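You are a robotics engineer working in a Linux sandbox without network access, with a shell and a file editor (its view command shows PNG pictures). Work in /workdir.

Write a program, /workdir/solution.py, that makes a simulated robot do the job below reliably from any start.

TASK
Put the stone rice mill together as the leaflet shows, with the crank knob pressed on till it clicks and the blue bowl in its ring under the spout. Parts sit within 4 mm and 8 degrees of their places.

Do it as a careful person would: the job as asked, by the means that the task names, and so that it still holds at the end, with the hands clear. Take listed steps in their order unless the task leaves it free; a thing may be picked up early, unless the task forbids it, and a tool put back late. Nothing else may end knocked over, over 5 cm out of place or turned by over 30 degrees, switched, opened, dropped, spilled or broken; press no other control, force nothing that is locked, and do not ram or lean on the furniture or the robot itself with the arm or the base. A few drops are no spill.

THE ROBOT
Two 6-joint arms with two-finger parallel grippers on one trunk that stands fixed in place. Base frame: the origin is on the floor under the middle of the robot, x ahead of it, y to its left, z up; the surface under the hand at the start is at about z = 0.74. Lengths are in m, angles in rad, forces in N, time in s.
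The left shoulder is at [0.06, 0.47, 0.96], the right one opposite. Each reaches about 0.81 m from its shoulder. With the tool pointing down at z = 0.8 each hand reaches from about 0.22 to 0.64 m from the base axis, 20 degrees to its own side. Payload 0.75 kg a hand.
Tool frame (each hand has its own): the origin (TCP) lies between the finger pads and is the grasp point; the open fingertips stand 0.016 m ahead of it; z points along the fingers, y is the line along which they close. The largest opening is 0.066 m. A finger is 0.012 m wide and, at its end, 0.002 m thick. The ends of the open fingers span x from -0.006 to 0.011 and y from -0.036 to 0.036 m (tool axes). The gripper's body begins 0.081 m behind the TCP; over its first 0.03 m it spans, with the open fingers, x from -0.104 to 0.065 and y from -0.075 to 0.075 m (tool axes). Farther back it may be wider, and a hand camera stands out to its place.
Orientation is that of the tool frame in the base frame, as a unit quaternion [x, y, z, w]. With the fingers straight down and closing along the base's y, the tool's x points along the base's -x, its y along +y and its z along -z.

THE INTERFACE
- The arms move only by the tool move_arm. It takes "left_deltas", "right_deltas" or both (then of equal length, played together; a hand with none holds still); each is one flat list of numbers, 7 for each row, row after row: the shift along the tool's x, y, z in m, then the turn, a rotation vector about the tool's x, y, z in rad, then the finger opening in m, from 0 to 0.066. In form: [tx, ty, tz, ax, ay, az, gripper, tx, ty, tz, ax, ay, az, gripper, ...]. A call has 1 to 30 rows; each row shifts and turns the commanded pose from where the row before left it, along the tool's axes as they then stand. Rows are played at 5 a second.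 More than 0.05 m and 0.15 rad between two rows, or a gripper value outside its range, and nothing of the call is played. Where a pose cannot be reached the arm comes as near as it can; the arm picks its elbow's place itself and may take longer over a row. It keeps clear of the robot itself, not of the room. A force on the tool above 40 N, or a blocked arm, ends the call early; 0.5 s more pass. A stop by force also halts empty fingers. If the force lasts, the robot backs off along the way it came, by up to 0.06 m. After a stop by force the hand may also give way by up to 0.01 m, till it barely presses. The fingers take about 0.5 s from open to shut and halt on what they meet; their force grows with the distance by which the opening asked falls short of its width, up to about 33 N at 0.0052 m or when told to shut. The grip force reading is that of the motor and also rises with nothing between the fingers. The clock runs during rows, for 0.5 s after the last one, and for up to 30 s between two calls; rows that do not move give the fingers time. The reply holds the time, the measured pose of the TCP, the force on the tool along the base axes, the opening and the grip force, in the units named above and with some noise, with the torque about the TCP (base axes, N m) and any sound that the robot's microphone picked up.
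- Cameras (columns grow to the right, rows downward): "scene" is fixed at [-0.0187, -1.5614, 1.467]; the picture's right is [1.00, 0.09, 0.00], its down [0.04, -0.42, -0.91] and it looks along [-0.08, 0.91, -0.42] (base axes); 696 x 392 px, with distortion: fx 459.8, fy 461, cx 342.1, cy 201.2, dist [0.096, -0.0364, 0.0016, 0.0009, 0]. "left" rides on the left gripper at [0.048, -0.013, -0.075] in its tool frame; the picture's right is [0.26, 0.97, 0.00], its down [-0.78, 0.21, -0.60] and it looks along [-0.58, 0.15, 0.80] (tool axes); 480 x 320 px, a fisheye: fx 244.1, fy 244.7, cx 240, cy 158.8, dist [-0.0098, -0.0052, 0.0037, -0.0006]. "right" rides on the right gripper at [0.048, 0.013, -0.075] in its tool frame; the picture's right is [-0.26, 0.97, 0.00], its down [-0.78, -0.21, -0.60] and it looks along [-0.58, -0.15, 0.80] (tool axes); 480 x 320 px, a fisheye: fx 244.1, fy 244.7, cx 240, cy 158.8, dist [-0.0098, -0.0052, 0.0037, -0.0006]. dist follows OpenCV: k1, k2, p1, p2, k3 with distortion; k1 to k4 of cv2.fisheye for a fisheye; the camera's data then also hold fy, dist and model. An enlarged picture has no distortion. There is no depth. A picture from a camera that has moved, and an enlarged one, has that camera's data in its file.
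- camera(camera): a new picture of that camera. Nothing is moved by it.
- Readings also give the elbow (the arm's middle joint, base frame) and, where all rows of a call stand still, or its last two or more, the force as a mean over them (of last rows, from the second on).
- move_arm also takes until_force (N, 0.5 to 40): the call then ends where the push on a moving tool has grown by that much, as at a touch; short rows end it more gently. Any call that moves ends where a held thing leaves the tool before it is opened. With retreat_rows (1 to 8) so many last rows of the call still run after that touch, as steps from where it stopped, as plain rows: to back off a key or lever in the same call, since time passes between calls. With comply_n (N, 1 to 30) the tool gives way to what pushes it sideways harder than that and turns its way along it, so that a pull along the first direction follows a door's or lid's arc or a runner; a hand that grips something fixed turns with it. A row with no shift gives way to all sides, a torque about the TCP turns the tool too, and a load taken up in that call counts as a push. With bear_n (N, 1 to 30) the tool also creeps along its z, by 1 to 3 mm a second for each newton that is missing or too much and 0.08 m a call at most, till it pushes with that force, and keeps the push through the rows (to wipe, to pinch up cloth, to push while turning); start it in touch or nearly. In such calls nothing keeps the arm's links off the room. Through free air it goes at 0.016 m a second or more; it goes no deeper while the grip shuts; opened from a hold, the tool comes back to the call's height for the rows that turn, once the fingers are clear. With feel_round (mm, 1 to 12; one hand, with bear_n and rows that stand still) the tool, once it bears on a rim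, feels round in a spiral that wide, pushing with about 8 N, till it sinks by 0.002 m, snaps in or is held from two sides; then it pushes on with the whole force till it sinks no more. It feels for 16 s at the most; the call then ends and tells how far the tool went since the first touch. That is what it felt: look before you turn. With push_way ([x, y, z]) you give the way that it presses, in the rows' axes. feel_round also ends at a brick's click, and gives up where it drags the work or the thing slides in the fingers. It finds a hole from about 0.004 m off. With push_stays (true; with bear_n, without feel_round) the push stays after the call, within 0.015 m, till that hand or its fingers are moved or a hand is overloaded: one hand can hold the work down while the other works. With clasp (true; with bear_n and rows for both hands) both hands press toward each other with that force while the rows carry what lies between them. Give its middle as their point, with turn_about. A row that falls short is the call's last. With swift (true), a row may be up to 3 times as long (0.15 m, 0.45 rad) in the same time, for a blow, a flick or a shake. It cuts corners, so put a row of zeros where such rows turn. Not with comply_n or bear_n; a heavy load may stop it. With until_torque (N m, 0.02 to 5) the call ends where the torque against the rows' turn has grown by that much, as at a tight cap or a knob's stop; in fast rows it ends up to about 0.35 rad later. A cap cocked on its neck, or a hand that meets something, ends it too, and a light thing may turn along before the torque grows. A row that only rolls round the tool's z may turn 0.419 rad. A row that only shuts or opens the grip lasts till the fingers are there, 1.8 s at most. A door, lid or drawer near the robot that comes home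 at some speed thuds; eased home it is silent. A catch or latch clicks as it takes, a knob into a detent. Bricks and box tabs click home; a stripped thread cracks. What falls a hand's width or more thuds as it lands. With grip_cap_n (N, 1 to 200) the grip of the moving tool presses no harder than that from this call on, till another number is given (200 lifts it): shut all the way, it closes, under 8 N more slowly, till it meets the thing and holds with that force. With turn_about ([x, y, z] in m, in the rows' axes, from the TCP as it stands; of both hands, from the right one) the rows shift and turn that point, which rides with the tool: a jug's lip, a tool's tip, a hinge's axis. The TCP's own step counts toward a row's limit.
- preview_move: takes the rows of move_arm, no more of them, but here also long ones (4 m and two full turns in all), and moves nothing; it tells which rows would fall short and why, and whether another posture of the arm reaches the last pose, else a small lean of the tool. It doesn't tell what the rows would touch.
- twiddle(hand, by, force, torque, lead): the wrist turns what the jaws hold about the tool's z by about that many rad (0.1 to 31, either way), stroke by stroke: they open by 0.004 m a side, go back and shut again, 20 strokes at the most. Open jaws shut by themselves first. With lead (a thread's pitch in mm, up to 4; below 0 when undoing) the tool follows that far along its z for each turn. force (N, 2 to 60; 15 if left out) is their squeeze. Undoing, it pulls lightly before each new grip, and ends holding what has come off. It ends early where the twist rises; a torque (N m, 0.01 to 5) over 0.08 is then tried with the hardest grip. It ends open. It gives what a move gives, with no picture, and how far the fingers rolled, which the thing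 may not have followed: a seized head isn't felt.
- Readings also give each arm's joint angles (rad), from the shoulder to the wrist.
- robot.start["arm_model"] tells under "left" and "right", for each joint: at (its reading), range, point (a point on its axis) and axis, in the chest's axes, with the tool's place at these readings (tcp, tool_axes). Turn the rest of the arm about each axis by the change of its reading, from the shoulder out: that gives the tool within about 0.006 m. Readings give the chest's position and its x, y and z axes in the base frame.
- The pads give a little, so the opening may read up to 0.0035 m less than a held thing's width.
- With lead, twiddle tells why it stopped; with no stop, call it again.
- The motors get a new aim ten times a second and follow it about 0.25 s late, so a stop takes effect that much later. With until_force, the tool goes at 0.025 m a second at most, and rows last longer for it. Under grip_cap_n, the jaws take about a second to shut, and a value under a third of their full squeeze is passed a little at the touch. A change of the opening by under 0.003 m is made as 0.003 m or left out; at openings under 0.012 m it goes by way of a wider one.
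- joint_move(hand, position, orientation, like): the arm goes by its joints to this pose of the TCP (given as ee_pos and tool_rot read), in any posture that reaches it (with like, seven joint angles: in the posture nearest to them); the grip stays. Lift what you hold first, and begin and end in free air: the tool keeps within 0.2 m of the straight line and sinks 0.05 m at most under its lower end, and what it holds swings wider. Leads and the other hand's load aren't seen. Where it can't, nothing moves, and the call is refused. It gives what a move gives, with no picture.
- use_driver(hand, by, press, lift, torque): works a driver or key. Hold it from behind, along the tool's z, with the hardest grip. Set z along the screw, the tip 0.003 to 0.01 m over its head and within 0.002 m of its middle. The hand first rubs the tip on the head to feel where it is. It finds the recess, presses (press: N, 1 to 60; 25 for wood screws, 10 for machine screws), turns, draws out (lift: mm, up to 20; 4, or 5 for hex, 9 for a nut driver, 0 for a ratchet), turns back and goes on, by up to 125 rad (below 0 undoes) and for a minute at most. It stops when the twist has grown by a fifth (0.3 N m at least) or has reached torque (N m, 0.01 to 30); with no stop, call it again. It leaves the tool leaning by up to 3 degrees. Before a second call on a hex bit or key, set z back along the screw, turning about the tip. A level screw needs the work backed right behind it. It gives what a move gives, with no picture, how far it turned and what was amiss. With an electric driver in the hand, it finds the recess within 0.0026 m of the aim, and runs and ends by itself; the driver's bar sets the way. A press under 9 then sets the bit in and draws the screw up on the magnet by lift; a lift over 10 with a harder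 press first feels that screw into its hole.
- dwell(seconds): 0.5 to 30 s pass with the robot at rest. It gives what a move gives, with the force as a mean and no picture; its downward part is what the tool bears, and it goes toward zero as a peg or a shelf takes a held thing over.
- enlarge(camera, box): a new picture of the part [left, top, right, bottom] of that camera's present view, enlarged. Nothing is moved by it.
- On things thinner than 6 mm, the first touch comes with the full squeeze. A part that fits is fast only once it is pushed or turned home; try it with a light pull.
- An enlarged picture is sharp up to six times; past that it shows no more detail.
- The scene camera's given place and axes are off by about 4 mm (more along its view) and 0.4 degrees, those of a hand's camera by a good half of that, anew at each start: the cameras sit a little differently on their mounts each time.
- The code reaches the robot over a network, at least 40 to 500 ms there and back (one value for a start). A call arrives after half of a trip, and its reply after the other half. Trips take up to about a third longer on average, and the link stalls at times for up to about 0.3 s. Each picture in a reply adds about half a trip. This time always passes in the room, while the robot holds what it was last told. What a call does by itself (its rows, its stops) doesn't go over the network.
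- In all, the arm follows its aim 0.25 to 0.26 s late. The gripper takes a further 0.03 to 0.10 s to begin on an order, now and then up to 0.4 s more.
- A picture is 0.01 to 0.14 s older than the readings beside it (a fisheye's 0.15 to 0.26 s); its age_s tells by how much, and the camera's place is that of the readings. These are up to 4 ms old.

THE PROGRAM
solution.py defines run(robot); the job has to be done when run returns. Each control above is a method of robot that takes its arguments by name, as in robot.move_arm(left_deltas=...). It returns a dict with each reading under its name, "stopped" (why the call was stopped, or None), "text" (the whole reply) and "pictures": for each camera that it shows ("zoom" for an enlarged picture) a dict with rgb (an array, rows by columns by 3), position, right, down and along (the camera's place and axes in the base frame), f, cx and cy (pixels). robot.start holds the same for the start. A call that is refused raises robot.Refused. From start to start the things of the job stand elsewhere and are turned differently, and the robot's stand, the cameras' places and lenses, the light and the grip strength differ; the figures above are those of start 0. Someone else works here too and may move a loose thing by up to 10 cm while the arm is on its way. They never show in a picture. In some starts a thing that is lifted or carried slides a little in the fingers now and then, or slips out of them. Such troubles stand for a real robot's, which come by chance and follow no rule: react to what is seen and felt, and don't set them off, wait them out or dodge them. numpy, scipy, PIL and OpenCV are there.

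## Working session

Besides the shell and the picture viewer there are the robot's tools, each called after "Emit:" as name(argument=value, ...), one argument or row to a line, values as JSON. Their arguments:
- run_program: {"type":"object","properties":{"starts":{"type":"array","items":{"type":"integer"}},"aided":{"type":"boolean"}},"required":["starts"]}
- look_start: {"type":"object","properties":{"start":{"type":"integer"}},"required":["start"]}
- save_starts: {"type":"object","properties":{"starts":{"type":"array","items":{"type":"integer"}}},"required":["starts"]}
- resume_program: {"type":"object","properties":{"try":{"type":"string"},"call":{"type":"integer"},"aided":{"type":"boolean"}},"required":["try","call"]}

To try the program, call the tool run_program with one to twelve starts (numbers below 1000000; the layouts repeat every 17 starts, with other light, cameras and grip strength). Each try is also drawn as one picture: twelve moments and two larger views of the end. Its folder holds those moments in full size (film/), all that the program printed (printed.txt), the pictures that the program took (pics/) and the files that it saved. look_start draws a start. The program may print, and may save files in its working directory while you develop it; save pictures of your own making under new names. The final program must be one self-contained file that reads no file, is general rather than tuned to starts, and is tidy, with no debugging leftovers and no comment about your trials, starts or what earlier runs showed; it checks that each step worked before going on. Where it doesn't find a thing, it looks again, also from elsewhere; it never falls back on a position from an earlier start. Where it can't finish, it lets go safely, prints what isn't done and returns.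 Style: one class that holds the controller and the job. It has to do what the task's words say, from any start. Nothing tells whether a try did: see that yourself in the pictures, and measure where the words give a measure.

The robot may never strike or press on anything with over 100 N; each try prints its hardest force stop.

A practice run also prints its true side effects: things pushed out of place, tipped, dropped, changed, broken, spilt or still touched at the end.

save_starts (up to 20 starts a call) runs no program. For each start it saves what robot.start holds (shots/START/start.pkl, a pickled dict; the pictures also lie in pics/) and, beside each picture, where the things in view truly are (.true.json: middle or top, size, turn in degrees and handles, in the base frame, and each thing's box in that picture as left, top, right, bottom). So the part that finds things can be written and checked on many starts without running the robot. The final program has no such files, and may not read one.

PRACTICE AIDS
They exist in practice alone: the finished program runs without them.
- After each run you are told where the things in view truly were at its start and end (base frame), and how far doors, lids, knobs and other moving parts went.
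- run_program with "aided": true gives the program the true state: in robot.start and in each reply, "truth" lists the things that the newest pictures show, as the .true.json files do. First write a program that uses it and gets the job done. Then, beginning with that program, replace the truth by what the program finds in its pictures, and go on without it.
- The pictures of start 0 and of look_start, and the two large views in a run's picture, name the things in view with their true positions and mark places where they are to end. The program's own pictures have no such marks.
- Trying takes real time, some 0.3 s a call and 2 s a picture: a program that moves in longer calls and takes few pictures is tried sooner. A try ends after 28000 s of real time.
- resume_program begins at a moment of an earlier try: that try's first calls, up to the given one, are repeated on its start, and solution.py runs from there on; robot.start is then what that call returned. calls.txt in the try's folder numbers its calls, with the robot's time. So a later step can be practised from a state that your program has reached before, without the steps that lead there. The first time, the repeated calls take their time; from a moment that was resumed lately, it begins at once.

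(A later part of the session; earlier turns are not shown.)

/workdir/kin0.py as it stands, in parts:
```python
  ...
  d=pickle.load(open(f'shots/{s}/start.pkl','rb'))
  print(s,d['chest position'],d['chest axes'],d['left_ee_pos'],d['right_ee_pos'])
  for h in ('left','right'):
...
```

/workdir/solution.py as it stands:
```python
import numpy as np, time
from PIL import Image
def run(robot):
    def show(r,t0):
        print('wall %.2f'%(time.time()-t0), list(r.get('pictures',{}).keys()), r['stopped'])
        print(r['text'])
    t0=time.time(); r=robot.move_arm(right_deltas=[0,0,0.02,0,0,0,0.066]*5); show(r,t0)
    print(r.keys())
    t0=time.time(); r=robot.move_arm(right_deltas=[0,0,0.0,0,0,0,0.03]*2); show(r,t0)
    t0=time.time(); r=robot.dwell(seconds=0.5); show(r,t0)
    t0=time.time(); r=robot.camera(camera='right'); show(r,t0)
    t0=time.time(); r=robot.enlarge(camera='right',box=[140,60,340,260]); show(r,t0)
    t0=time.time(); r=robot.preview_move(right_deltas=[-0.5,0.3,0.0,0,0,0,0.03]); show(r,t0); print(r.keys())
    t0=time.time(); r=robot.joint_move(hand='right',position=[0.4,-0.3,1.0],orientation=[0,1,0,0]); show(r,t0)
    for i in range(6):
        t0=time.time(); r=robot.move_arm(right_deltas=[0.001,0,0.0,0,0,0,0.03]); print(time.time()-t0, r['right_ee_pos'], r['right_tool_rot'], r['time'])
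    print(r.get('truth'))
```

```bash
cd /workdir; cat > geo.py <<'E'
import numpy as np
from scipy.spatial.transform import Rotation

def rot(v): return Rotation.from_rotvec(v).as_matrix()
def rotvec(R): return Rotation.from_matrix(R).as_rotvec()
def rot_z(a): return rot([0,0,a])
def rot_y(a): return rot([0,a,0])
def unit(v): return np.asarray(v,float)/np.linalg.norm(v)
def pose(R,p):
    T=np.eye(4);T[:3,:3]=R;T[:3,3]=p;return T
def tool_axes(az,tilt,roll=0.0):
    return rot_z(az)@rot_y(np.pi-tilt)@rot_z(roll)
SH={'left':np.array([0.06,0.47,0.96]),'right':np.array([0.06,-0.47,0.96])}
UP=np.hypot(0.0595,0.3);UPA=np.arctan2(0.0595,0.3)
def fk(hand,q):
    s=1 if hand=='right' else -1
    R=rot_z(s*q[0])@rot_y(q[1]);p=SH[hand]+R@[0.0595,0,0.3]
    R=R@rot_y(q[3]);p=p+R@[0,0,0.3]
    R=R@rot_z(s*q[4])@rot_y(q[5])@rot_z(s*q[6])
    return pose(R,p+R@[0,0,0.1998])
def ik(hand,T):
    s=1 if hand=='right' else -1
    w=T[:3,3]-0.1998*T[:3,2]-SH[hand]
    d=np.linalg.norm(w)
    c=(d*d-UP*UP-0.09)/(2*UP*0.3)
    if abs(c)>1: return None
    bend=np.arccos(c);q0=np.arctan2(w[1],w[0])
    q1=np.arctan2(np.hypot(w[0],w[1]),w[2])-np.arctan2(0.3*np.sin(bend),UP+0.3*c)-UPA
    q3=bend+UPA
    M=(rot_z(q0)@rot_y(q1+q3)).T@T[:3,:3]
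    q5=np.arccos(np.clip(M[2,2],-1,1));q4=np.arctan2(M[1,2],M[0,2]);q6=np.arctan2(M[2,1],-M[2,0])
    return np.array([s*q0,q1,0,q3,s*q4,q5,s*q6])
E
cat > base_ctl.py <<'E'
class Ctl:
    def __init__(s,robot):
        s.robot=robot;s.r=dict(robot.start);s.log=[]
        s.cmd={h:s.read(h) for h in('left','right')};s.grip={h:s.r[h+'_gripper_width'] for h in s.cmd}
    def read(s,h): return pose(Rotation.from_quat(s.r[h+'_tool_rot']).as_matrix(),s.r[h+'_ee_pos'])
    def go(s,h,T,grip=None,step=0.04,turn=0.12,hold=1,**kw):
        if grip is not None: s.grip[h]=grip
        A=s.cmd[h];dp=T[:3,3]-A[:3,3];w=rotvec(A[:3,:3].T@T[:3,:3])
        n=max(1,int(np.ceil(max(np.linalg.norm(dp)/step,np.linalg.norm(w)/turn))))
        rows=[[*((A[:3,:3]@rot(w*i/n)).T@dp/n),*(w/n),s.grip[h]] for i in range(n)]+[[0]*6+[s.grip[h]]]*hold
        for i in range(0,len(rows),30):
            s.r.update(s.robot.move_arm(**{h+'_deltas':[float(x) for r in rows[i:i+30] for x in r]},**kw))
            if s.r['stopped']: print('stopped',s.r['stopped']);break
        s.cmd[h]=T.copy()
    def pic(s,cam,box=None,tag=''):
        r=s.robot.camera(camera=cam) if box is None else s.robot.enlarge(camera=cam,box=[int(b) for b in box])
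        p=dict(r['pictures'][cam if box is None else 'zoom']);p['cam']=cam;p['tag']=tag
        p['state']={k:v for k,v in s.r.items() if k not in('pictures','text','arm_model')};p['cmd']={h:s.cmd[h].copy() for h in s.cmd}
        s.log.append(p);return p
    def dump(s):
        import pickle;pickle.dump(s.log,open('log.pkl','wb'))
E
cat > exp1.py <<'E'
def run(robot):
    c=Ctl(robot);rng=np.random.default_rng(1)
    tr={t['name']:t for t in robot.start['truth']}
    b=tr['mill base'];ax=np.array(b['centre'])-0.0625*np.array([np.cos(np.radians(b['yaw'])),np.sin(np.radians(b['yaw'])),0]);ax[2]=0.86
    park={'left':pose(tool_axes(0,0),[0.3,0.5,1.05]),'right':pose(tool_axes(0,0),[0.3,-0.5,1.05])}
    for h in park: c.go(h,park[h],0.066)
    for h in('right','left'):
        n=0;last=None
        for it in range(20000):
            tilt=rng.uniform(-0.2,0.9);sa=np.arctan2(*(ax-SH[h])[1::-1]);az=sa+rng.uniform(-1,1)*(1.0 if tilt<0.3 else 0.6)
            R=tool_axes(az,tilt)
            d=rng.uniform(0.17,0.36)
            look=R@unit([-rng.uniform(0.3,0.6),0,1])
            cam=ax-d*look+rng.normal(0,0.015,3);p=cam-R@[0.047,0,-0.075]
            T=pose(R,p);q=ik(h,T)
            if q is None or q[3]<0.35 or q[5]<0.35 or q[5]>2.0 or p[2]<0.91 or p[0]<0.24 or p[0]>0.56 or abs(q[4])>1.4: continue
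            c.go(h,T,hold=3)
            f=c.pic(h)
            c.pic(h,[90,0,390,300])
            print(h,n,np.round(q,2),np.round(c.r[h+'_joint angles']-q,3),np.round(c.read(h)[:3,3]-p,4),c.r[h+'_ft_force'])
            n+=1
            if n>=22: break
        T=c.cmd[h].copy();T[2,3]=1.05;c.go(h,T)
        c.go(h,park[h])
    c.dump()
E
cat geo.py base_ctl.py exp1.py > solution.py
```

```text
(no output)
```

Emit:
run_program(
  starts=[0,4],
  aided=true,
)

```text
start 0: the program ran to its end; ended at 149 s after 138 calls; force stops 0; side effects: none; picture: runs/005_start0/film.png
truly, at the start (base frame, m): mill base middle [0.482, -0.097, 0.808], turned -89.0 degrees; pivot peg middle [0.476, -0.524, 0.748], turned -7.0 degrees; bronze bush middle [0.401, -0.327, 0.761], turned -45.0 degrees; top stone middle [0.43, 0.173, 0.782], turned 87.0 degrees; crank pin middle [0.274, -0.318, 0.797], turned 160.0 degrees; crank grip middle [0.323, 0.091, 0.779], turned -126.0 degrees; rice hopper middle [0.516, -0.376, 0.785], turned 49.0 degrees; small blue bowl middle [0.304, -0.102, 0.773], turned -178.0 degrees; crank knob middle [0.311, 0.319, 0.762], turned 133.0 degrees; mill board middle [0.441, -0.071, 0.753], turned -89.0 degrees
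truly, at the end (base frame, m): mill base middle [0.482, -0.097, 0.808], turned -89.0 degrees; pivot peg middle [0.476, -0.524, 0.748], turned -7.0 degrees; bronze bush middle [0.401, -0.327, 0.761], turned -45.0 degrees; top stone middle [0.43, 0.173, 0.782], turned 87.0 degrees; crank pin middle [0.274, -0.318, 0.797], turned 160.0 degrees; crank grip middle [0.323, 0.091, 0.779], turned -126.0 degrees; rice hopper middle [0.516, -0.376, 0.785], turned 49.0 degrees; small blue bowl middle [0.304, -0.102, 0.773], turned -178.0 degrees; crank knob middle [0.311, 0.319, 0.762], turned 133.0 degrees; purple puto pack middle [0.446, -0.785, 0.762], turned 3.0 degrees
[ 0.82  0.37  0.    1.4   0.06  1.03 -0.17] [-0.009  0.016  0.     0.005  0.011 -0.009 -0.01 ] [ 0.0028  0.0009 -0.0087] [11.4, -11.2, -0.8]
left 6 [ 0.88  0.58  0.    0.83 -0.03  1.51  0.13] [-0.003 -0.007  0.     0.009  0.012 -0.003 -0.005] [-0.0007  0.0012  0.0001] [-11.9, 15.8, -7.7]
left 7 [ 0.78  0.79  0.    0.82  0.27  1.18 -0.68] [ 0.005 -0.008  0.     0.012 -0.004  0.002  0.008] [-0.0033  0.0004  0.0002] [-13.9, 14.0, -2.0]
left 8 [ 0.95  0.52  0.    1.2  -0.21  1.04  0.52] [-0.005  0.019  0.     0.002  0.01  -0.007  0.   ] [ 0.0016  0.0005 -0.0108] [7.7, -11.4, -2.2]
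left 9 [ 0.87  0.38  0.    1.22  0.01  1.17 -0.03] [-0.001  0.016  0.     0.006  0.005 -0.008  0.001] [ 0.0005 -0.001  -0.0097] [8.2, -11.0, 0.0]
left 10 [ 0.84  0.69  0.    0.9   0.1   1.2  -0.29] [-0.002 -0.007  0.     0.007  0.001  0.001  0.   ] [-0.0006  0.0018  0.0015] [-12.9, 14.9, -3.8]
left 11 [ 0.79  0.55  0.    1.2   0.21  0.95 -0.48] [-0.004  0.02   0.    -0.003  0.001  0.005 -0.   ] [ 0.0012  0.0018 -0.011 ] [13.9, -14.7, -0.2]
left 12 [ 0.74  0.51  0.    0.88  0.13  1.54 -0.53] [-0.004  0.015  0.     0.012  0.012 -0.005  0.002] [ 0.0003 -0.0008 -0.0111] [-2.0, 1.3, -6.3]
left 13 [ 0.98  0.7   0.    0.82 -0.13  1.4   0.52] [-0.004 -0.012  0.     0.014  0.011 -0.002 -0.005] [-0.0012  0.0018  0.0021] [-11.3, 17.4, -5.1]
left 14 [ 0.72  0.47  0.    1.56  0.72  0.55 -1.03] [ 0.002  0.009  0.     0.     0.009  0.003 -0.001] [-0.0015 -0.0006 -0.0055] [7.5, -6.3, -1.9]
left 15 [ 0.57  0.5   0.    1.52  0.95  0.79 -1.49] [ 0.    -0.015  0.     0.016  0.008 -0.004 -0.004] [-0.0029  0.0012  0.0027] [-10.9, 5.9, 1.6]
left 16 [ 0.94  0.58  0.    0.79 -0.03  1.68  0.31] [-0.002 -0.016  0.     0.019  0.005 -0.01  -0.003] [-0.0012  0.0016  0.0015] [-9.1, 13.7, -5.6]
left 17 [ 0.83  0.47  0.    0.83  0.03  1.62 -0.12] [-0.001  0.016  0.    -0.    -0.001  0.004  0.001] [ 0.0018 -0.0002 -0.009 ] [10.8, -12.4, 4.8]
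left 18 [ 0.57  0.5   0.    1.44  0.67  0.87 -1.24] [-0.003 -0.008  0.    -0.     0.011  0.003 -0.008] [0.001  0.0004 0.0056] [1.5, -0.4, 4.0]
left 19 [ 0.89  0.48  0.    1.42  0.06  0.71 -0.11] [ 0.001 -0.005  0.     0.006  0.006  0.003 -0.002] [-0.0022  0.0005  0.0004] [-7.2, 9.0, -2.5]
left 20 [ 0.81  0.42  0.    1.62  0.28  0.51 -0.44] [ 0.     0.015  0.    -0.     0.008  0.003  0.002] [-0.0013  0.0001 -0.0082] [11.8, -10.7, -3.2]
left 21 [ 0.89 -0.07  0.    2.06 -0.06  0.59  0.11] [-0.004 -0.003  0.     0.001  0.013  0.002 -0.012] [-0.0004  0.0006 -0.    ] [7.2, -9.0, -2.6]

start 4: the program ran to its end; ended at 126 s after 138 calls; force stops 0; side effects: none; picture: runs/005_start4/film.png
truly, at the start (base frame, m): mill base middle [0.492, 0.074, 0.808], turned -91.0 degrees; pivot peg middle [0.366, -0.223, 0.775], turned 30.0 degrees; bronze bush middle [0.299, -0.254, 0.761], turned 115.0 degrees; top stone middle [0.546, 0.342, 0.782], turned -83.0 degrees; crank pin middle [0.376, -0.279, 0.797], turned 21.0 degrees; crank grip middle [0.322, 0.176, 0.779], turned 125.0 degrees; rice hopper middle [0.659, -0.24, 0.761], turned 86.0 degrees; small blue bowl middle [0.323, -0.001, 0.773], turned 96.0 degrees; crank knob middle [0.303, 0.113, 0.762], turned -76.0 degrees; mill board middle [0.452, 0.103, 0.753], turned -91.0 degrees
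truly, at the end (base frame, m): mill base middle [0.492, 0.074, 0.808], turned -91.0 degrees; pivot peg middle [0.366, -0.223, 0.775], turned 30.0 degrees; bronze bush middle [0.299, -0.254, 0.761], turned 115.0 degrees; top stone middle [0.546, 0.342, 0.782], turned -83.0 degrees; crank pin middle [0.376, -0.279, 0.797], turned 21.0 degrees; crank grip middle [0.322, 0.176, 0.779], turned 125.0 degrees; rice hopper middle [0.659, -0.24, 0.761], turned 86.0 degrees; small blue bowl middle [0.323, -0.001, 0.773], turned 96.0 degrees; crank knob middle [0.303, 0.113, 0.762], turned -76.0 degrees; purple puto pack middle [0.446, -0.585, 0.762], turned 3.0 degrees
0006] [2.4, -11.3, -1.4]
left 5 [ 0.84 -0.21  0.    2.13 -0.34  0.7   0.6 ] [ 0.007 -0.011  0.     0.017 -0.007 -0.001  0.018] [-0.0039  0.0021 -0.001 ] [-6.4, 5.8, -2.1]
left 6 [ 0.57  0.35  0.    1.32  0.12  1.31 -0.68] [-0.001 -0.005  0.     0.01   0.006 -0.003 -0.004] [-0.0018  0.0008 -0.0004] [-9.6, 5.9, -4.1]
left 7 [ 0.84  0.25  0.    1.5  -0.24  1.23  0.99] [-0.003  0.006  0.     0.004  0.006 -0.003 -0.007] [-0.0002  0.0006 -0.004 ] [3.8, -3.0, -1.6]
left 8 [ 0.66  0.27  0.    1.6  -0.02  1.08  0.1 ] [-0.003 -0.011  0.     0.     0.008 -0.002  0.002] [ 0.0003 -0.0006  0.0053] [1.8, -0.7, 4.8]
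left 9 [ 1.07 -0.19  0.    1.99 -0.53  0.96  1.04] [-0.001  0.004  0.    -0.     0.003 -0.005  0.003] [ 0.0002 -0.001  -0.0017] [6.0, -9.7, 1.0]
left 10 [0.81 0.45 0.   1.16 0.   1.54 0.79] [-0.001 -0.005  0.     0.007  0.006 -0.002 -0.002] [-0.0008  0.0007  0.0007] [-10.6, 12.2, -4.1]
left 11 [ 0.46  0.36  0.    1.14  0.05  1.62 -1.12] [-0.003  0.008  0.     0.014  0.008 -0.001  0.003] [-0.0016  0.0001 -0.0076] [0.1, -1.5, -3.2]
left 12 [0.61 0.63 0.   0.79 0.03 1.83 0.26] [-0.004 -0.008  0.     0.007  0.009  0.001  0.001] [-0.0011  0.0019  0.0014] [-10.9, 8.1, -3.3]
left 13 [ 0.87 -0.27  0.    2.33 -0.71  0.37  0.9 ] [-0.003  0.003  0.    -0.003  0.015  0.002 -0.01 ] [ 0.001   0.0004 -0.0005] [7.0, -7.3, 1.2]
left 14 [ 0.42  0.53  0.    1.16  0.26  1.37 -1.27] [-0.    -0.008  0.     0.014  0.009 -0.003  0.004] [-0.0032 -0.0005  0.0004] [-15.2, 5.8, -4.0]
left 15 [ 0.87  0.21  0.    1.82 -0.39  0.76  0.85] [-0.004  0.009  0.    -0.007  0.012 -0.003 -0.004] [ 0.0012 -0.0014 -0.0022] [7.3, -8.4, -1.3]
left 16 [ 0.38 -0.1   0.    2.06  0.62  0.68 -1.01] [-0.001  0.009  0.    -0.     0.01   0.006 -0.005] [-0.0008 -0.001  -0.0035] [7.8, -4.1, -1.5]
left 17 [ 0.56  0.05  0.    1.66  0.12  1.13 -0.37] [-0.004 -0.012  0.     0.016  0.006 -0.005 -0.008] [-0.0025  0.0027 -0.0004] [-9.3, 5.3, -5.1]
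left 18 [ 1.06  0.23  0.    1.97 -1.04  0.74  1.72] [-0.002 -0.011  0.     0.008  0.013 -0.002 -0.009] [-0.0016  0.0023  0.001 ] [-3.9, 9.0, 1.4]
left 19 [ 0.77  0.53  0.    0.83 -0.04  1.74  0.81] [-0.001 -0.007  0.     0.007  0.003 -0.     0.006] [-0.0011  0.0005  0.0014] [-13.3, 13.5, -9.6]
left 20 [0.71 0.49 0.   0.9  0.01 1.77 0.7 ] [-0.003  0.016  0.     0.002  0.005 -0.007  0.004] [ 0.0023 -0.0013 -0.0084] [9.6, -8.4, 1.5]
left 21 [ 0.76  0.37  0.    1.31 -0.06  1.36  0.55] [-0.004  0.019  0.    -0.008  0.006  0.008  0.005] [ 0.0012 -0.0001 -0.0071] [12.5, -11.2, 2.5]
```

```bash
cd /workdir; cat > mont.py <<'E'
import pickle,sys,numpy as np,cv2
from PIL import Image
def montage(imgs,path,cols=4,size=None,labels=None):
    size=size or (max(i.shape[1] for i in imgs),max(i.shape[0] for i in imgs))
    rows=(len(imgs)+cols-1)//cols
    W=np.zeros((rows*size[1],cols*size[0],3),np.uint8)
    for k,im in enumerate(imgs):
        s=min(size[0]/im.shape[1],size[1]/im.shape[0])
        im=cv2.resize(np.ascontiguousarray(im),None,fx=s,fy=s,interpolation=cv2.INTER_AREA if s<1 else cv2.INTER_CUBIC)[:size[1],:size[0]].copy()
        if labels is not None: cv2.putText(im,str(labels[k]),(3,14),0,0.45,(255,255,0),1)
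        W[(k//cols)*size[1]:(k//cols)*size[1]+im.shape[0],(k%cols)*size[0]:(k%cols)*size[0]+im.shape[1]]=im
    Image.fromarray(W).save(path)
E
python3 -c "
from mont import *
L=pickle.load(open('runs/005_start0/log.pkl','rb'))
idx=[1,3,5,7,9,11,45,47,49,0,2,44]
montage([L[i]['rgb'] for i in idx],'/tmp/a.png',4,(400,400),idx)
print([L[i]['f'] for i in idx])"
```

```text
[275.6, 275.6, 275.6, 275.6, 275.6, 275.6, 275.6, 275.6, 275.6, 244.1, 244.1, 244.1]
```

View /tmp/a.png

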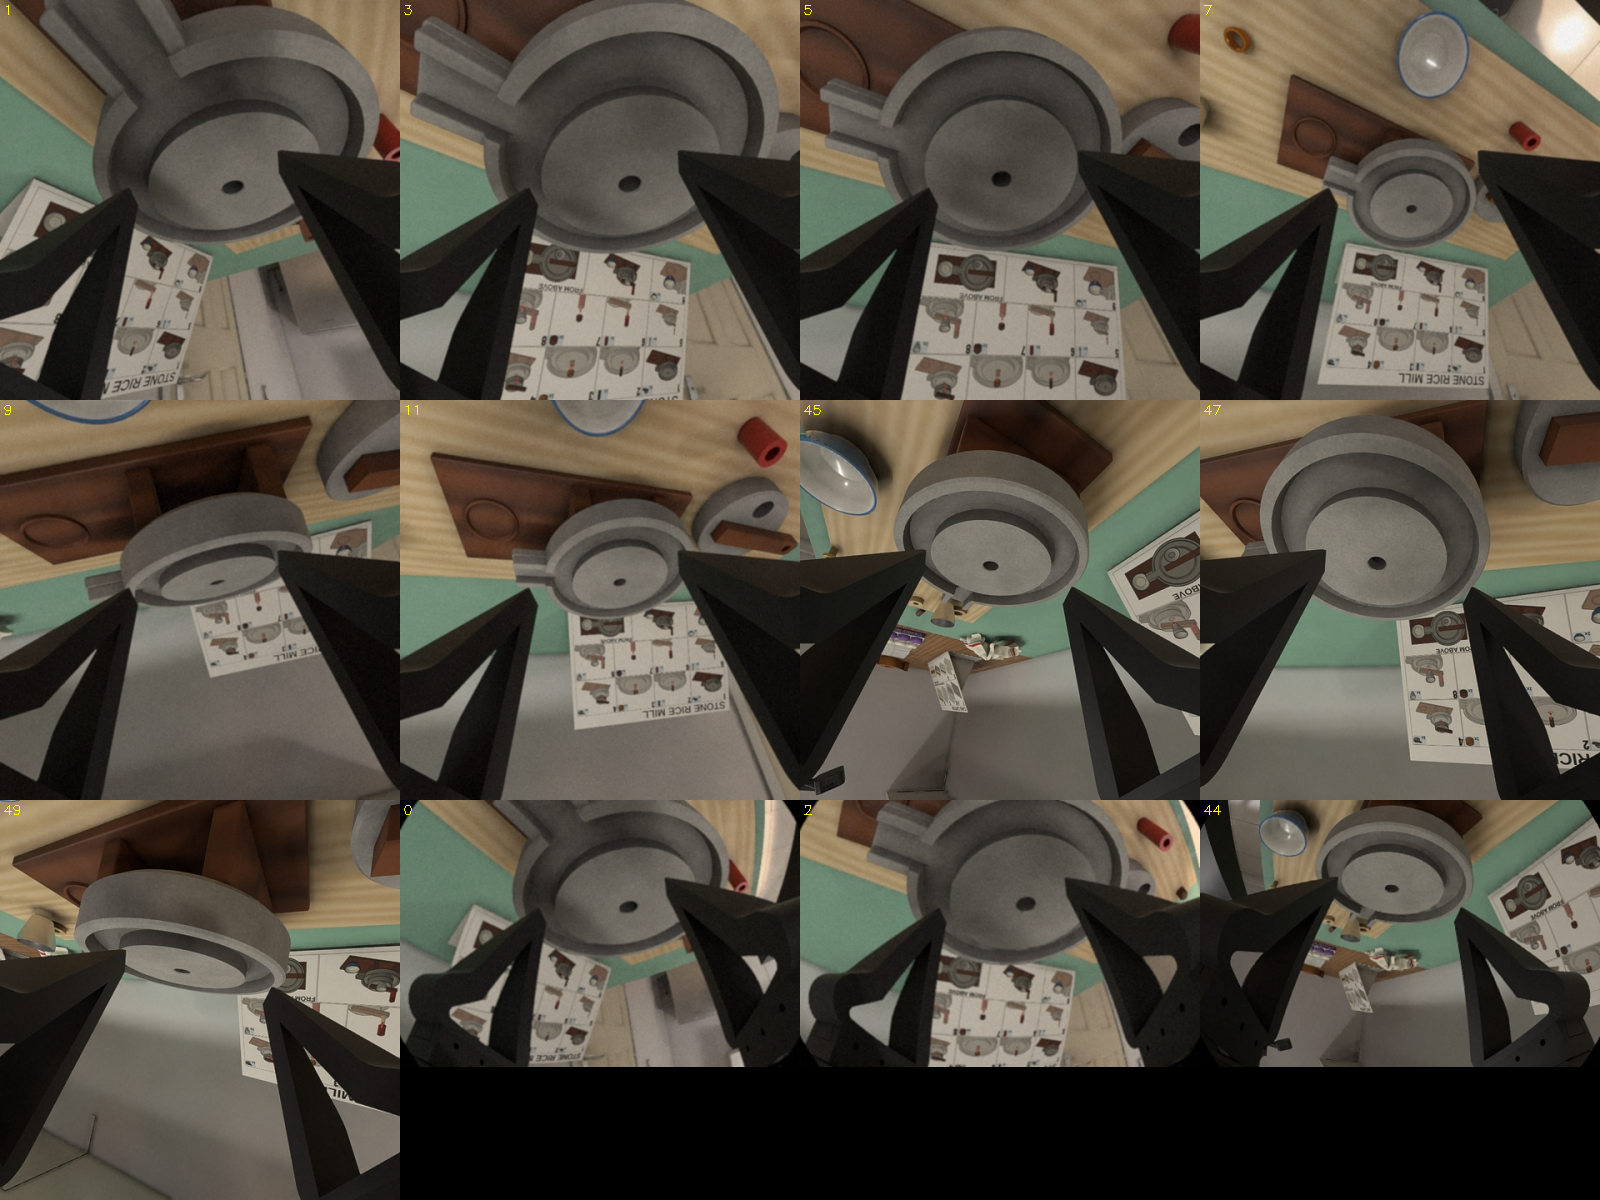

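```bash
cd /workdir
cat > vis0.py <<'E'
import numpy as np, cv2
from geo import *
from types import SimpleNamespace as NS

def make_view(p):
    T=pose(np.c_[p['right'],p['down'],p['along']],p['position'])
    u,_,vt=np.linalg.svd(T[:3,:3]);T[:3,:3]=u@vt
    img=np.log(p['rgb'].astype(np.float32)+12)
    return NS(T=T,f=p['f'],fy=p.get('fy',p['f']),cx=p['cx'],cy=p['cy'],dist=p.get('dist'),model=p.get('model'),rgb=p['rgb'],img=cv2.GaussianBlur(img,(0,0),0.7))
def inv(T): return pose(T[:3,:3].T,-T[:3,:3].T@T[:3,3])
def apply(T,P): return np.asarray(P)@T[:3,:3].T+T[:3,3]
def project(v,X):
    """camera-frame points to pixels"""
    if v.model=='fisheye':
        r=np.hypot(X[...,0],X[...,1])+1e-12;t=np.arctan2(r,X[...,2]);k=v.dist;t2=t*t
        s=t*(1+t2*(k[0]+t2*(k[1]+t2*(k[2]+t2*k[3]))))/r
    else: s=1/np.maximum(X[...,2],1e-4)
    return np.stack([v.cx+v.f*s*X[...,0],v.cy+v.fy*s*X[...,1]],-1)

def rev_contour(prof,eye,step):
    """closed profile (counter-clockwise in r,z). returns points, tangents, normals, ids"""
    prof=np.asarray(prof,float);d=np.roll(prof,-1,0)-prof;L=np.hypot(*d.T);n=np.c_[d[:,1],-d[:,0]]/L[:,None]
    rho=np.hypot(eye[0],eye[1])+1e-9;fe=np.arctan2(eye[1],eye[0])
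    P=[];Tn=[];N=[];I=[]
    for i,(r,z) in enumerate(prof):
        if r>1e-6:
            m=max(12,int(2*np.pi*r/step));a=(np.arange(m)+0.37*i%1)*2*np.pi/m;c,s=np.cos(a),np.sin(a)
            face=[k[0]*(rho*np.cos(a-fe)-r)+k[1]*(eye[2]-z)>0 for k in(n[i-1],n[i])]
            keep=(face[0]!=face[1])|(face[0]&face[1]&(n[i-1]@n[i]<0.9))
            b=unit(n[i-1]+n[i])
            P.append(np.c_[r*c,r*s,z+0*c][keep]);Tn.append(np.c_[-s,c,0*c][keep]);N.append(np.c_[b[0]*c,b[0]*s,b[1]+0*c][keep]);I.append(np.full(keep.sum(),i))
        if n[i,0]>0.02:
            c=(n[i,0]*r+n[i,1]*(z-eye[2]))/(n[i,0]*rho)
            if abs(c)<1:
                m=max(1,int(L[i]/step));t=(np.arange(m)+0.5)/m;rr=r+t*d[i,0];zz=z+t*d[i,1]
                for a in(fe+np.arccos(c),fe-np.arccos(c)):
                    ca,sa=np.cos(a),np.sin(a)
                    P.append(np.c_[rr*ca,rr*sa,zz]);Tn.append(np.tile([d[i,0]*ca,d[i,0]*sa,d[i,1]],(m,1))/L[i]);N.append(np.tile([n[i,0]*ca,n[i,0]*sa,n[i,1]],(m,1)));I.append(np.full(m,100+i))
    return [np.concatenate(x) for x in(P,Tn,N,I)]
def box_contour(lo,hi,step):
    lo,hi=np.array(lo,float),np.array(hi,float);P=[];Tn=[];N=[];I=[];k=0
    for a in range(3):
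        b,c=(a+1)%3,(a+2)%3;m=max(1,int((hi[a]-lo[a])/step))
        for sb in(0,1):
            for sc in(0,1):
                p=np.zeros((m,3));p[:,a]=lo[a]+(np.arange(m)+.5)/m*(hi[a]-lo[a]);p[:,b]=(lo,hi)[sb][b];p[:,c]=(lo,hi)[sc][c]
                n=np.zeros(3);n[b]=(2*sb-1)*.707;n[c]=(2*sc-1)*.707
                P.append(p);Tn.append(np.tile(np.eye(3)[a],(m,1)));N.append(np.tile(n,(m,1)));I.append(np.full(m,k));k+=1
    return [np.concatenate(x) for x in(P,Tn,N,I)]
def rev_hit(prof,P,D):
    """smallest t>0 at which P+tD meets the solid of revolution"""
    prof=np.asarray(prof,float);r0,z0=prof.T;r1,z1=np.roll(prof,-1,0).T
    z1=np.where(abs(z1-z0)<1e-6,z0+1e-6,z1);k=(r1-r0)/(z1-z0)
    px,py,pz=(P[:,i,None] for i in range(3));dx,dy,dz=(D[:,i,None] for i in range(3))
    g=r0+k*(pz-z0);A=dx*dx+dy*dy-(k*dz)**2;B=px*dx+py*dy-g*k*dz;C=px*px+py*py-g*g
    flat=abs(k)>200
    with np.errstate(all='ignore'):
        root=np.sqrt(B*B-A*C);best=np.full(len(P),np.inf)
        for sg in(-1,1):
            t=np.where(flat,(z0-pz)/dz,(-B+sg*root)/A)
            u=np.where(flat,(np.hypot(px+t*dx,py+t*dy)-r0)/(r1-r0),(pz+t*dz-z0)/(z1-z0))
            best=np.minimum(best,np.where((t>0)&(u>=0)&(u<=1)&(r0+r1>0),t,np.inf).min(1))
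    return best
def box_hit(lo,hi,P,D):
    with np.errstate(all='ignore'):
        a=(np.array(lo)-P)/D;b=(np.array(hi)-P)/D
    t0=np.minimum(a,b).max(1);t1=np.maximum(a,b).min(1)
    return np.where((t1>t0)&(t1>0),np.maximum(t0,0),np.inf)
def hit(shape,P,D):
    t=np.full(len(P),np.inf)
    for s in shape:
        t=np.minimum(t,rev_hit(s[2],P-s[1],D) if s[0]=='rev' else box_hit(s[1],s[2],P,D))
    return t
def contour(shape,eye,step):
    out=[]
    for k,s in enumerate(shape):
        if s[0]=='rev':
            c=rev_contour(s[2],eye-s[1],step);c[0]=c[0]+s[1]
        else: c=box_contour(s[1],s[2],step)
        c[3]=c[3]+1000*k;out.append(c)
    P,Tn,N,I=[np.concatenate(x) for x in zip(*out)]
    Q=P+0.0003*N;ok=hit(shape,Q,eye-Q)>1
    return P[ok],Tn[ok],N[ok],I[ok]
def edges(v,uv,nrm,L,K=3):
    """edge candidates along the normals: offsets (N,K) and strengths"""
    s=np.arange(-L-1,L+1.01,0.5);tan=np.c_[-nrm[:,1],nrm[:,0]];prof=0
    for o in(-1.5,0,1.5):
        m=(uv[:,None]+s[None,:,None]*nrm[:,None]+o*tan[:,None]).astype(np.float32)
        prof=prof+cv2.remap(v.img,m[...,0],m[...,1],cv2.INTER_LINEAR,borderMode=cv2.BORDER_REPLICATE)/3
    g=np.linalg.norm(prof[:,2:]-prof[:,:-2],axis=2);s=s[1:-1]
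    mid=g[:,1:-1];peak=np.where((mid>g[:,:-2])&(mid>=g[:,2:]),mid,0)
    idx=np.argsort(-peak,1)[:,:K];ar=np.arange(len(g))[:,None]
    a,b,c=g[ar,idx],g[ar,idx+1],g[ar,idx+2]
    return s[idx+1]+0.25*np.clip((a-c)/(a-2*b+c-1e-9),-1,1),peak[ar,idx]
def draw(v,uv,col=(255,0,255),img=None,S=2):
    if img is None: img=cv2.resize(np.clip(v.rgb*1.5,0,255).astype(np.uint8),None,fx=S,fy=S,interpolation=cv2.INTER_CUBIC)
    for p in uv:
        if abs(p).max()<5000: cv2.circle(img,(int(round((p[0]+.5)*S-.5)),int(round((p[1]+.5)*S-.5))),1,col,-1)
    return img
def mill_shape(p):
    g=lambda k:p[k]*1e-3
    prof=[(0,g('zb')),(g('R'),g('zb')),(g('R'),g('zr')),(g('Ri'),g('zr')),(g('Ri'),g('zf')),(g('Rs'),g('zf')),(g('Rs'),g('zs')),(g('rh'),g('zs')),(g('rh'),g('zs')-0.022),(0,g('zs')-0.022)]
    ring=[(g('r1'),g('zp')),(g('r2'),g('zp')),(g('r2'),g('zg')),(g('r1'),g('zg'))]
    return [('rev',np.zeros(3),prof),('box',(g('x0'),-g('w'),0),(g('x1'),g('w'),g('zp'))),('rev',np.array([g('xr'),0,0]),ring),
      ('box',(g('R')-0.004,-g('ws'),g('s0')),(g('xs'),g('ws'),g('s1'))),
      ('box',(g('l0'),-g('wl'),g('zp')),(g('l1'),g('wl'),g('zb'))),('box',(-g('l1'),-g('wl'),g('zp')),(-g('l0'),g('wl'),g('zb')))]
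MILL=dict(zb=76,R=100,zr=108,Ri=91,zf=92,Rs=62,zs=112,rh=9,r1=27,r2=31,zp=12,zg=16,x0=-100,x1=225,w=75,xr=170,ws=20,s0=84,s1=92,xs=140,l0=42,l1=58,wl=65)
E
cat > t1.py <<'E'
from vis0 import *
from mont import *
import json
ims=[]
for n in (14,17):
    p=json.load(open(f'runs/003_start0/pics/{n:03d}_zoom.json'));p['rgb']=np.array(Image.open(f'runs/003_start0/pics/{n:03d}_zoom.png'))
    v=make_view(p);yaw=np.radians(-89);B=pose(rot_z(yaw),np.array([0.482,-0.097,0.752])-rot_z(yaw)@[0.0625,0,0])
    M=inv(v.T)@B;P,Tn,N,I=contour(mill_shape(MILL),inv(M)[:3,3],0.003)
    ims.append(draw(v,project(v,apply(M,P))))
montage(ims,'/tmp/a.png',1)
E
python3 t1.py
```

```text
(no output)
```

View /tmp/a.png

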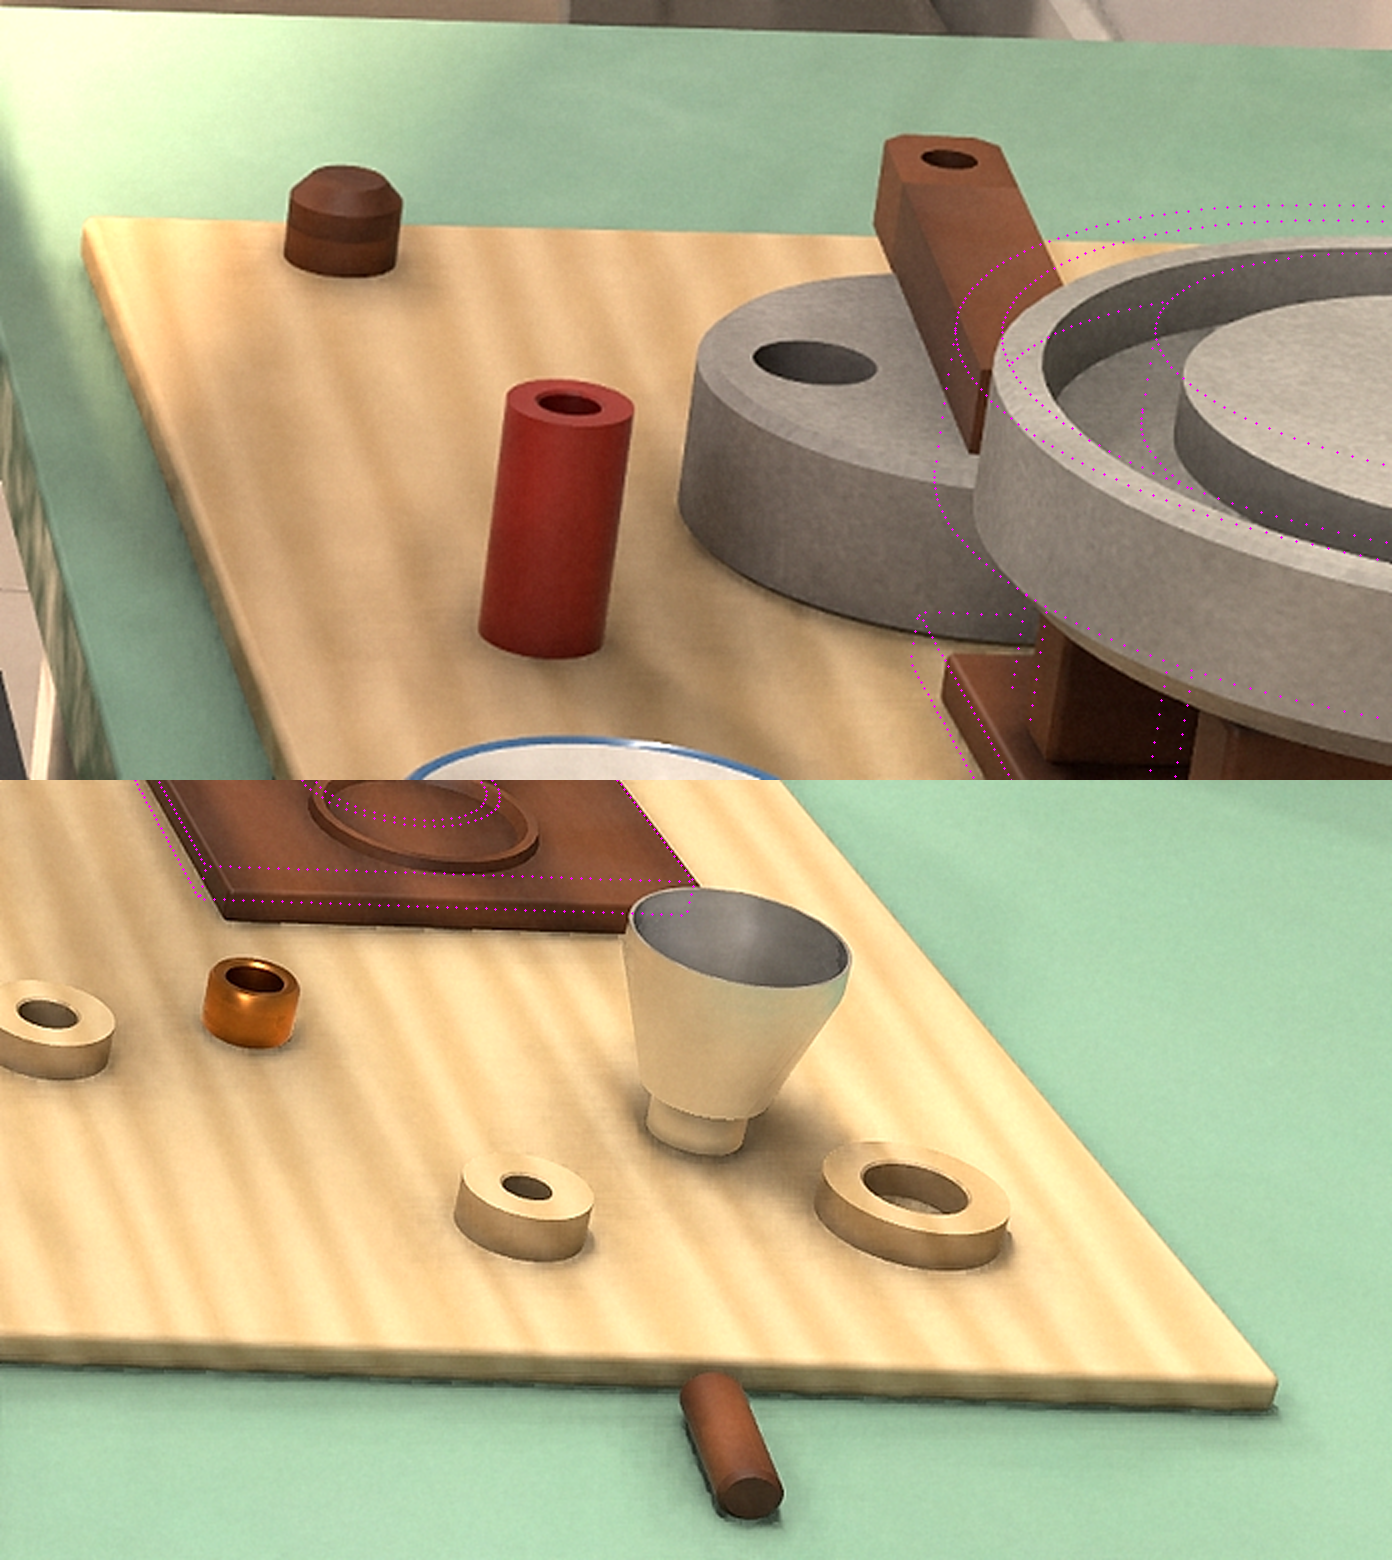

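```bash
cd /workdir; cat >> vis0.py <<'E'

def orient_map(v,blur):
    gx=cv2.Sobel(v.img,-1,1,0)/8;gy=cv2.Sobel(v.img,-1,0,1)/8
    a=(gx*gx-gy*gy).sum(2);b=2*(gx*gy).sum(2);t=(gx*gx+gy*gy).sum(2)+0.03**2
    return cv2.GaussianBlur(np.dstack([a/t,b/t]),(0,0),blur)
def img_normals(v,M,P,Tn):
    uv=project(v,apply(M,P));d=project(v,apply(M,P+1e-4*Tn))-uv;d/=np.linalg.norm(d,axis=1,keepdims=True)+1e-12
    return uv,np.c_[-d[:,1],d[:,0]]
def inside(v,uv,m=3):
    h,w=v.img.shape[:2];return (uv[...,0]>m)&(uv[...,0]<w-1-m)&(uv[...,1]>m)&(uv[...,1]<h-1-m)
def dark_mask(v):
    g=cv2.GaussianBlur(v.rgb,(0,0),1.5).astype(np.float32);m=((g.max(2)<42)&(g[...,0]<1.35*g[...,2]+4)).astype(np.uint8)
    m=cv2.morphologyEx(m,cv2.MORPH_OPEN,np.ones((5,5)));n,lab=cv2.connectedComponents(m)
    keep=np.unique(lab[-1]);m=np.isin(lab,keep[keep>0]).astype(np.uint8)
    return cv2.dilate(m,np.ones((9,9)))>0
def coarse(v,shape,M,rng,rolls):
    P,Tn,N,I=contour(shape,inv(M)[:3,3],0.005);O=orient_map(v,1.5);O[v.mask]=0;best=(-1e9,)
    c=apply(M,P).mean(0);ax=unit(c);e1=unit(np.cross([0,1,0],ax));e2=np.cross(ax,e1)
    for lvl,(rg,st,rl) in enumerate(((rng,0.012,rolls),(0.02,0.006,(-.02,0,.02)))):
      g=np.arange(-rg,rg+1e-6,st);W=(g[:,None,None]*e1+g[None,:,None]*e2).reshape(-1,3);Rs=Rotation.from_rotvec(W).as_matrix()
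      best=(-1e9,)
      for r in rl:
       for sc in (-0.008,0,0.008):
        M1=pose(rot(r*ax),sc*ax)@M;uv,n=img_normals(v,M1,P,Tn);code=np.c_[n[:,0]**2-n[:,1]**2,2*n[:,0]*n[:,1]]
        U=project(v,np.einsum('kij,nj->kni',Rs,apply(M1,P)));ok=inside(v,U);U=np.where(ok[...,None],U,0).round().astype(int)
        s=((O[U[...,1],U[...,0]]*code).sum(2)*ok).sum(1);k=s.argmax()
        if s[k]>best[0]: best=(s[k],pose(Rs[k],np.zeros(3))@M1)
      M=best[1]
    return M,best[0]/len(P)
def twist(x,c=np.zeros(3)):
    R=rot(x[:3]);return pose(R,x[3:]+c-R@c)
def assoc(off,st,r,sig):
    w=np.minimum(st/0.08,1)**2*np.exp(-0.5*((off-r[:,None])/sig)**2)
    tot=w.sum(1);return (w*off).sum(1)/(tot+1e-9),tot/(tot+0.08)
def refine(v,shape,M,sched=((8,3),(5,1.5),(3,0.8),(3,0.6)),step=0.002):
    for L,sig in sched:
        P,Tn,N,I=contour(shape,inv(M)[:3,3],step);uv,n=img_normals(v,M,P,Tn);ok=inside(v,uv)
        ok[ok]=~v.mask[uv[ok,1].astype(int),uv[ok,0].astype(int)];P,uv,n,I,Tn=P[ok],uv[ok],n[ok],I[ok],Tn[ok]
        off,st=edges(v,uv,n,L);X=apply(M,P);c=X.mean(0)
        J=np.stack([((project(v,apply(twist(np.eye(6)[k]*1e-5,c),X))-uv)*n).sum(1)/1e-5 for k in range(6)],1)
        x=np.zeros(6);prior=np.diag(1/np.array([.05]*3+[.01]*3)**2)
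        for it in range(8):
            y,w=assoc(off,st,J@x,sig);H=J.T@(J*w[:,None])/sig**2+prior;x=np.linalg.solve(H,J.T@(w*y)/sig**2)
        M=twist(x,c)@M
    return M,NS(P=P,I=I,w=w,res=y-J@x,n=n,uv=uv,y=y,Tn=Tn)
E
cat > t2.py <<'E'
from vis0 import *
from mont import *
L=pickle.load(open('runs/005_start0/log.pkl','rb'))
yaw=np.radians(-89);B=pose(rot_z(yaw),np.array([0.482,-0.097,0.752])-rot_z(yaw)@[0.0625,0,0])
ims=[];sh=mill_shape(MILL);Ms={}
for i in range(1,88,2):
    v=make_view(L[i]);v.mask=dark_mask(v);M0=inv(v.T)@B
    M,s=coarse(v,sh,M0,0.12,np.arange(-0.12,0.121,0.04));M,f=refine(v,sh,M);Ms[i]=M
    E=inv(v.T)@B@inv(M)
    print(i,round(s,3),round(f.w.mean(),2),np.degrees(rotvec(E[:3,:3])).round(1),(E[:3,3]*1e3).round(1))
    if i in(3,5,11,45,49,53):
        im=draw(v,project(v,apply(M,f.P)),(0,255,0),S=1.4);ims.append(im)
pickle.dump(Ms,open('/tmp/Ms.pkl','wb'))
montage(ims,'/tmp/a.png',3)
E
time python3 t2.py
```

```text
1 0.254 0.64 [-1.1  0.   2. ] [ 0.  -1.2  3.1]
3 0.284 0.64 [ 0.  -1.5  3.7] [ 6.7 -1.3  0.3]
5 0.407 0.68 [0.7 0.6 2. ] [ 2.1 -0.6 -0.3]
7 0.616 0.76 [ 1.6 -0.6  1.9] [ 8.3  6.9 -4.4]
9 0.431 0.58 [ 0.9 -3.1  1.3] [ 6.  -1.7 -5.1]
11 0.562 0.65 [ 1.3 -2.3  1.9] [11.5  1.3 -3.7]
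13 0.435 0.65 [-0.8 -0.2  2.5] [-3.9 -1.3  1.9]
15 0.47 0.64 [-0.8 -1.2  1.9] [-0.4  2.7  2.7]
17 0.252 0.6 [-0.9 -0.1  2.1] [-1.8 -1.8  2.7]
19 0.442 0.61 [-0.4 -2.9  2. ] [ 2.6  7.3 -1.6]
21 0.562 0.65 [ 0.1 -3.6  1.1] [14.2 -8.7 -6.2]
23 0.518 0.71 [-0.7  0.2  2.1] [ 2.2 -0.3  1.4]
25 0.356 0.67 [ 0.1 -0.9  3.4] [ 5.7 -0.8  0.2]
27 0.621 0.75 [ 1.2 -0.8  2.2] [ 8.1  7.  -2.8]
29 0.473 0.62 [-0.3 -1.6  2. ] [3.2 4.1 0.8]
31 0.508 0.64 [ 1.2 -2.8  1.5] [13.2 -2.9 -4.1]
33 0.347 0.57 [ 0.5 -1.   2.4] [-0.3  2.7  1.1]
35 0.386 0.67 [ 0.9 -1.7  2.3] [ 7.7 -3.1 -1. ]
37 0.435 0.61 [-0.1 -0.8  2. ] [-2.4  2.2  3.1]
39 0.277 0.56 [-0.1 -2.2  1.8] [ 6.7 -0.3 -0.2]
41 0.318 0.62 [0.6 0.2 2.3] [-1.7 -3.3  0.6]
43 0.575 0.71 [-1.3 -1.2  1.6] [4.4 2.1 0.3]
45 0.409 0.67 [ 1.  -0.8  3.1] [ 7.8 -7.2 -1.6]
47 0.467 0.65 [-3.  -0.5  0.4] [ 7.2 -8.8  0.5]
49 0.385 0.59 [ 1.  -3.3  0.1] [ 1.3 -0.4 -2. ]
51 0.287 0.51 [-1.1 -1.1 -1.5] [ 4.4 -3.5 -6.3]
53 0.274 0.49 [ 3.3 -0.8  2.7] [ 4.7  1.6 -0.4]
55 0.36 0.64 [-1.2  1.1  2.1] [ 2.5 -9.6  0.6]
57 0.455 0.67 [-1.9  2.9 -0.1] [-1.5 -8.4  1.1]
59 0.284 0.62 [2.7 1.9 1.4] [0.7 0.4 2.7]
61 0.35 0.66 [-2.1  0.   1.5] [ 2.4 -7.2 -0.5]
63 0.432 0.71 [-1.1  1.2  2.2] [ 2.1 -7.1  0.2]
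65 0.358 0.66 [-0.3  4.1  0.7] [-6.4 -6.3  0.3]
67 0.322 0.62 [ 0.3 -0.4  3.4] [ 5.4 -7.1 -0.6]
69 0.485 0.72 [-0.3  3.3  1.1] [-3.  -9.2  1.3]
71 0.476 0.67 [-2.3  0.2  0.1] [ 5.7 -6.3  1.1]
73 0.269 0.48 [ 4.4 -3.4  2.3] [ 8.5  5.3 -4.6]
75 0.314 0.53 [ 3.9 -3.9  1.3] [12.9 -1.3 -6.3]
77 0.441 0.66 [-2.7  0.7  0.3] [  8.6 -10.4   4.6]
79 0.445 0.68 [-1.4  4.4  0.1] [-8.6 -9.1  1. ]
81 0.349 0.59 [1.3 0.  1.2] [  2.6 -10.3  -4. ]
83 0.306 0.52 [0.7 1.2 3.5] [-1.4  0.1 -6.7]
85 0.287 0.58 [ 0.7 -1.   2.9] [ 3.9 -5.  -2.6]
87 0.495 0.67 [-1.1 -2.3  0.7] [16.8 -7.3  1.4]
real	0m55.656s
user	0m54.740s
sys	0m1.140s
```

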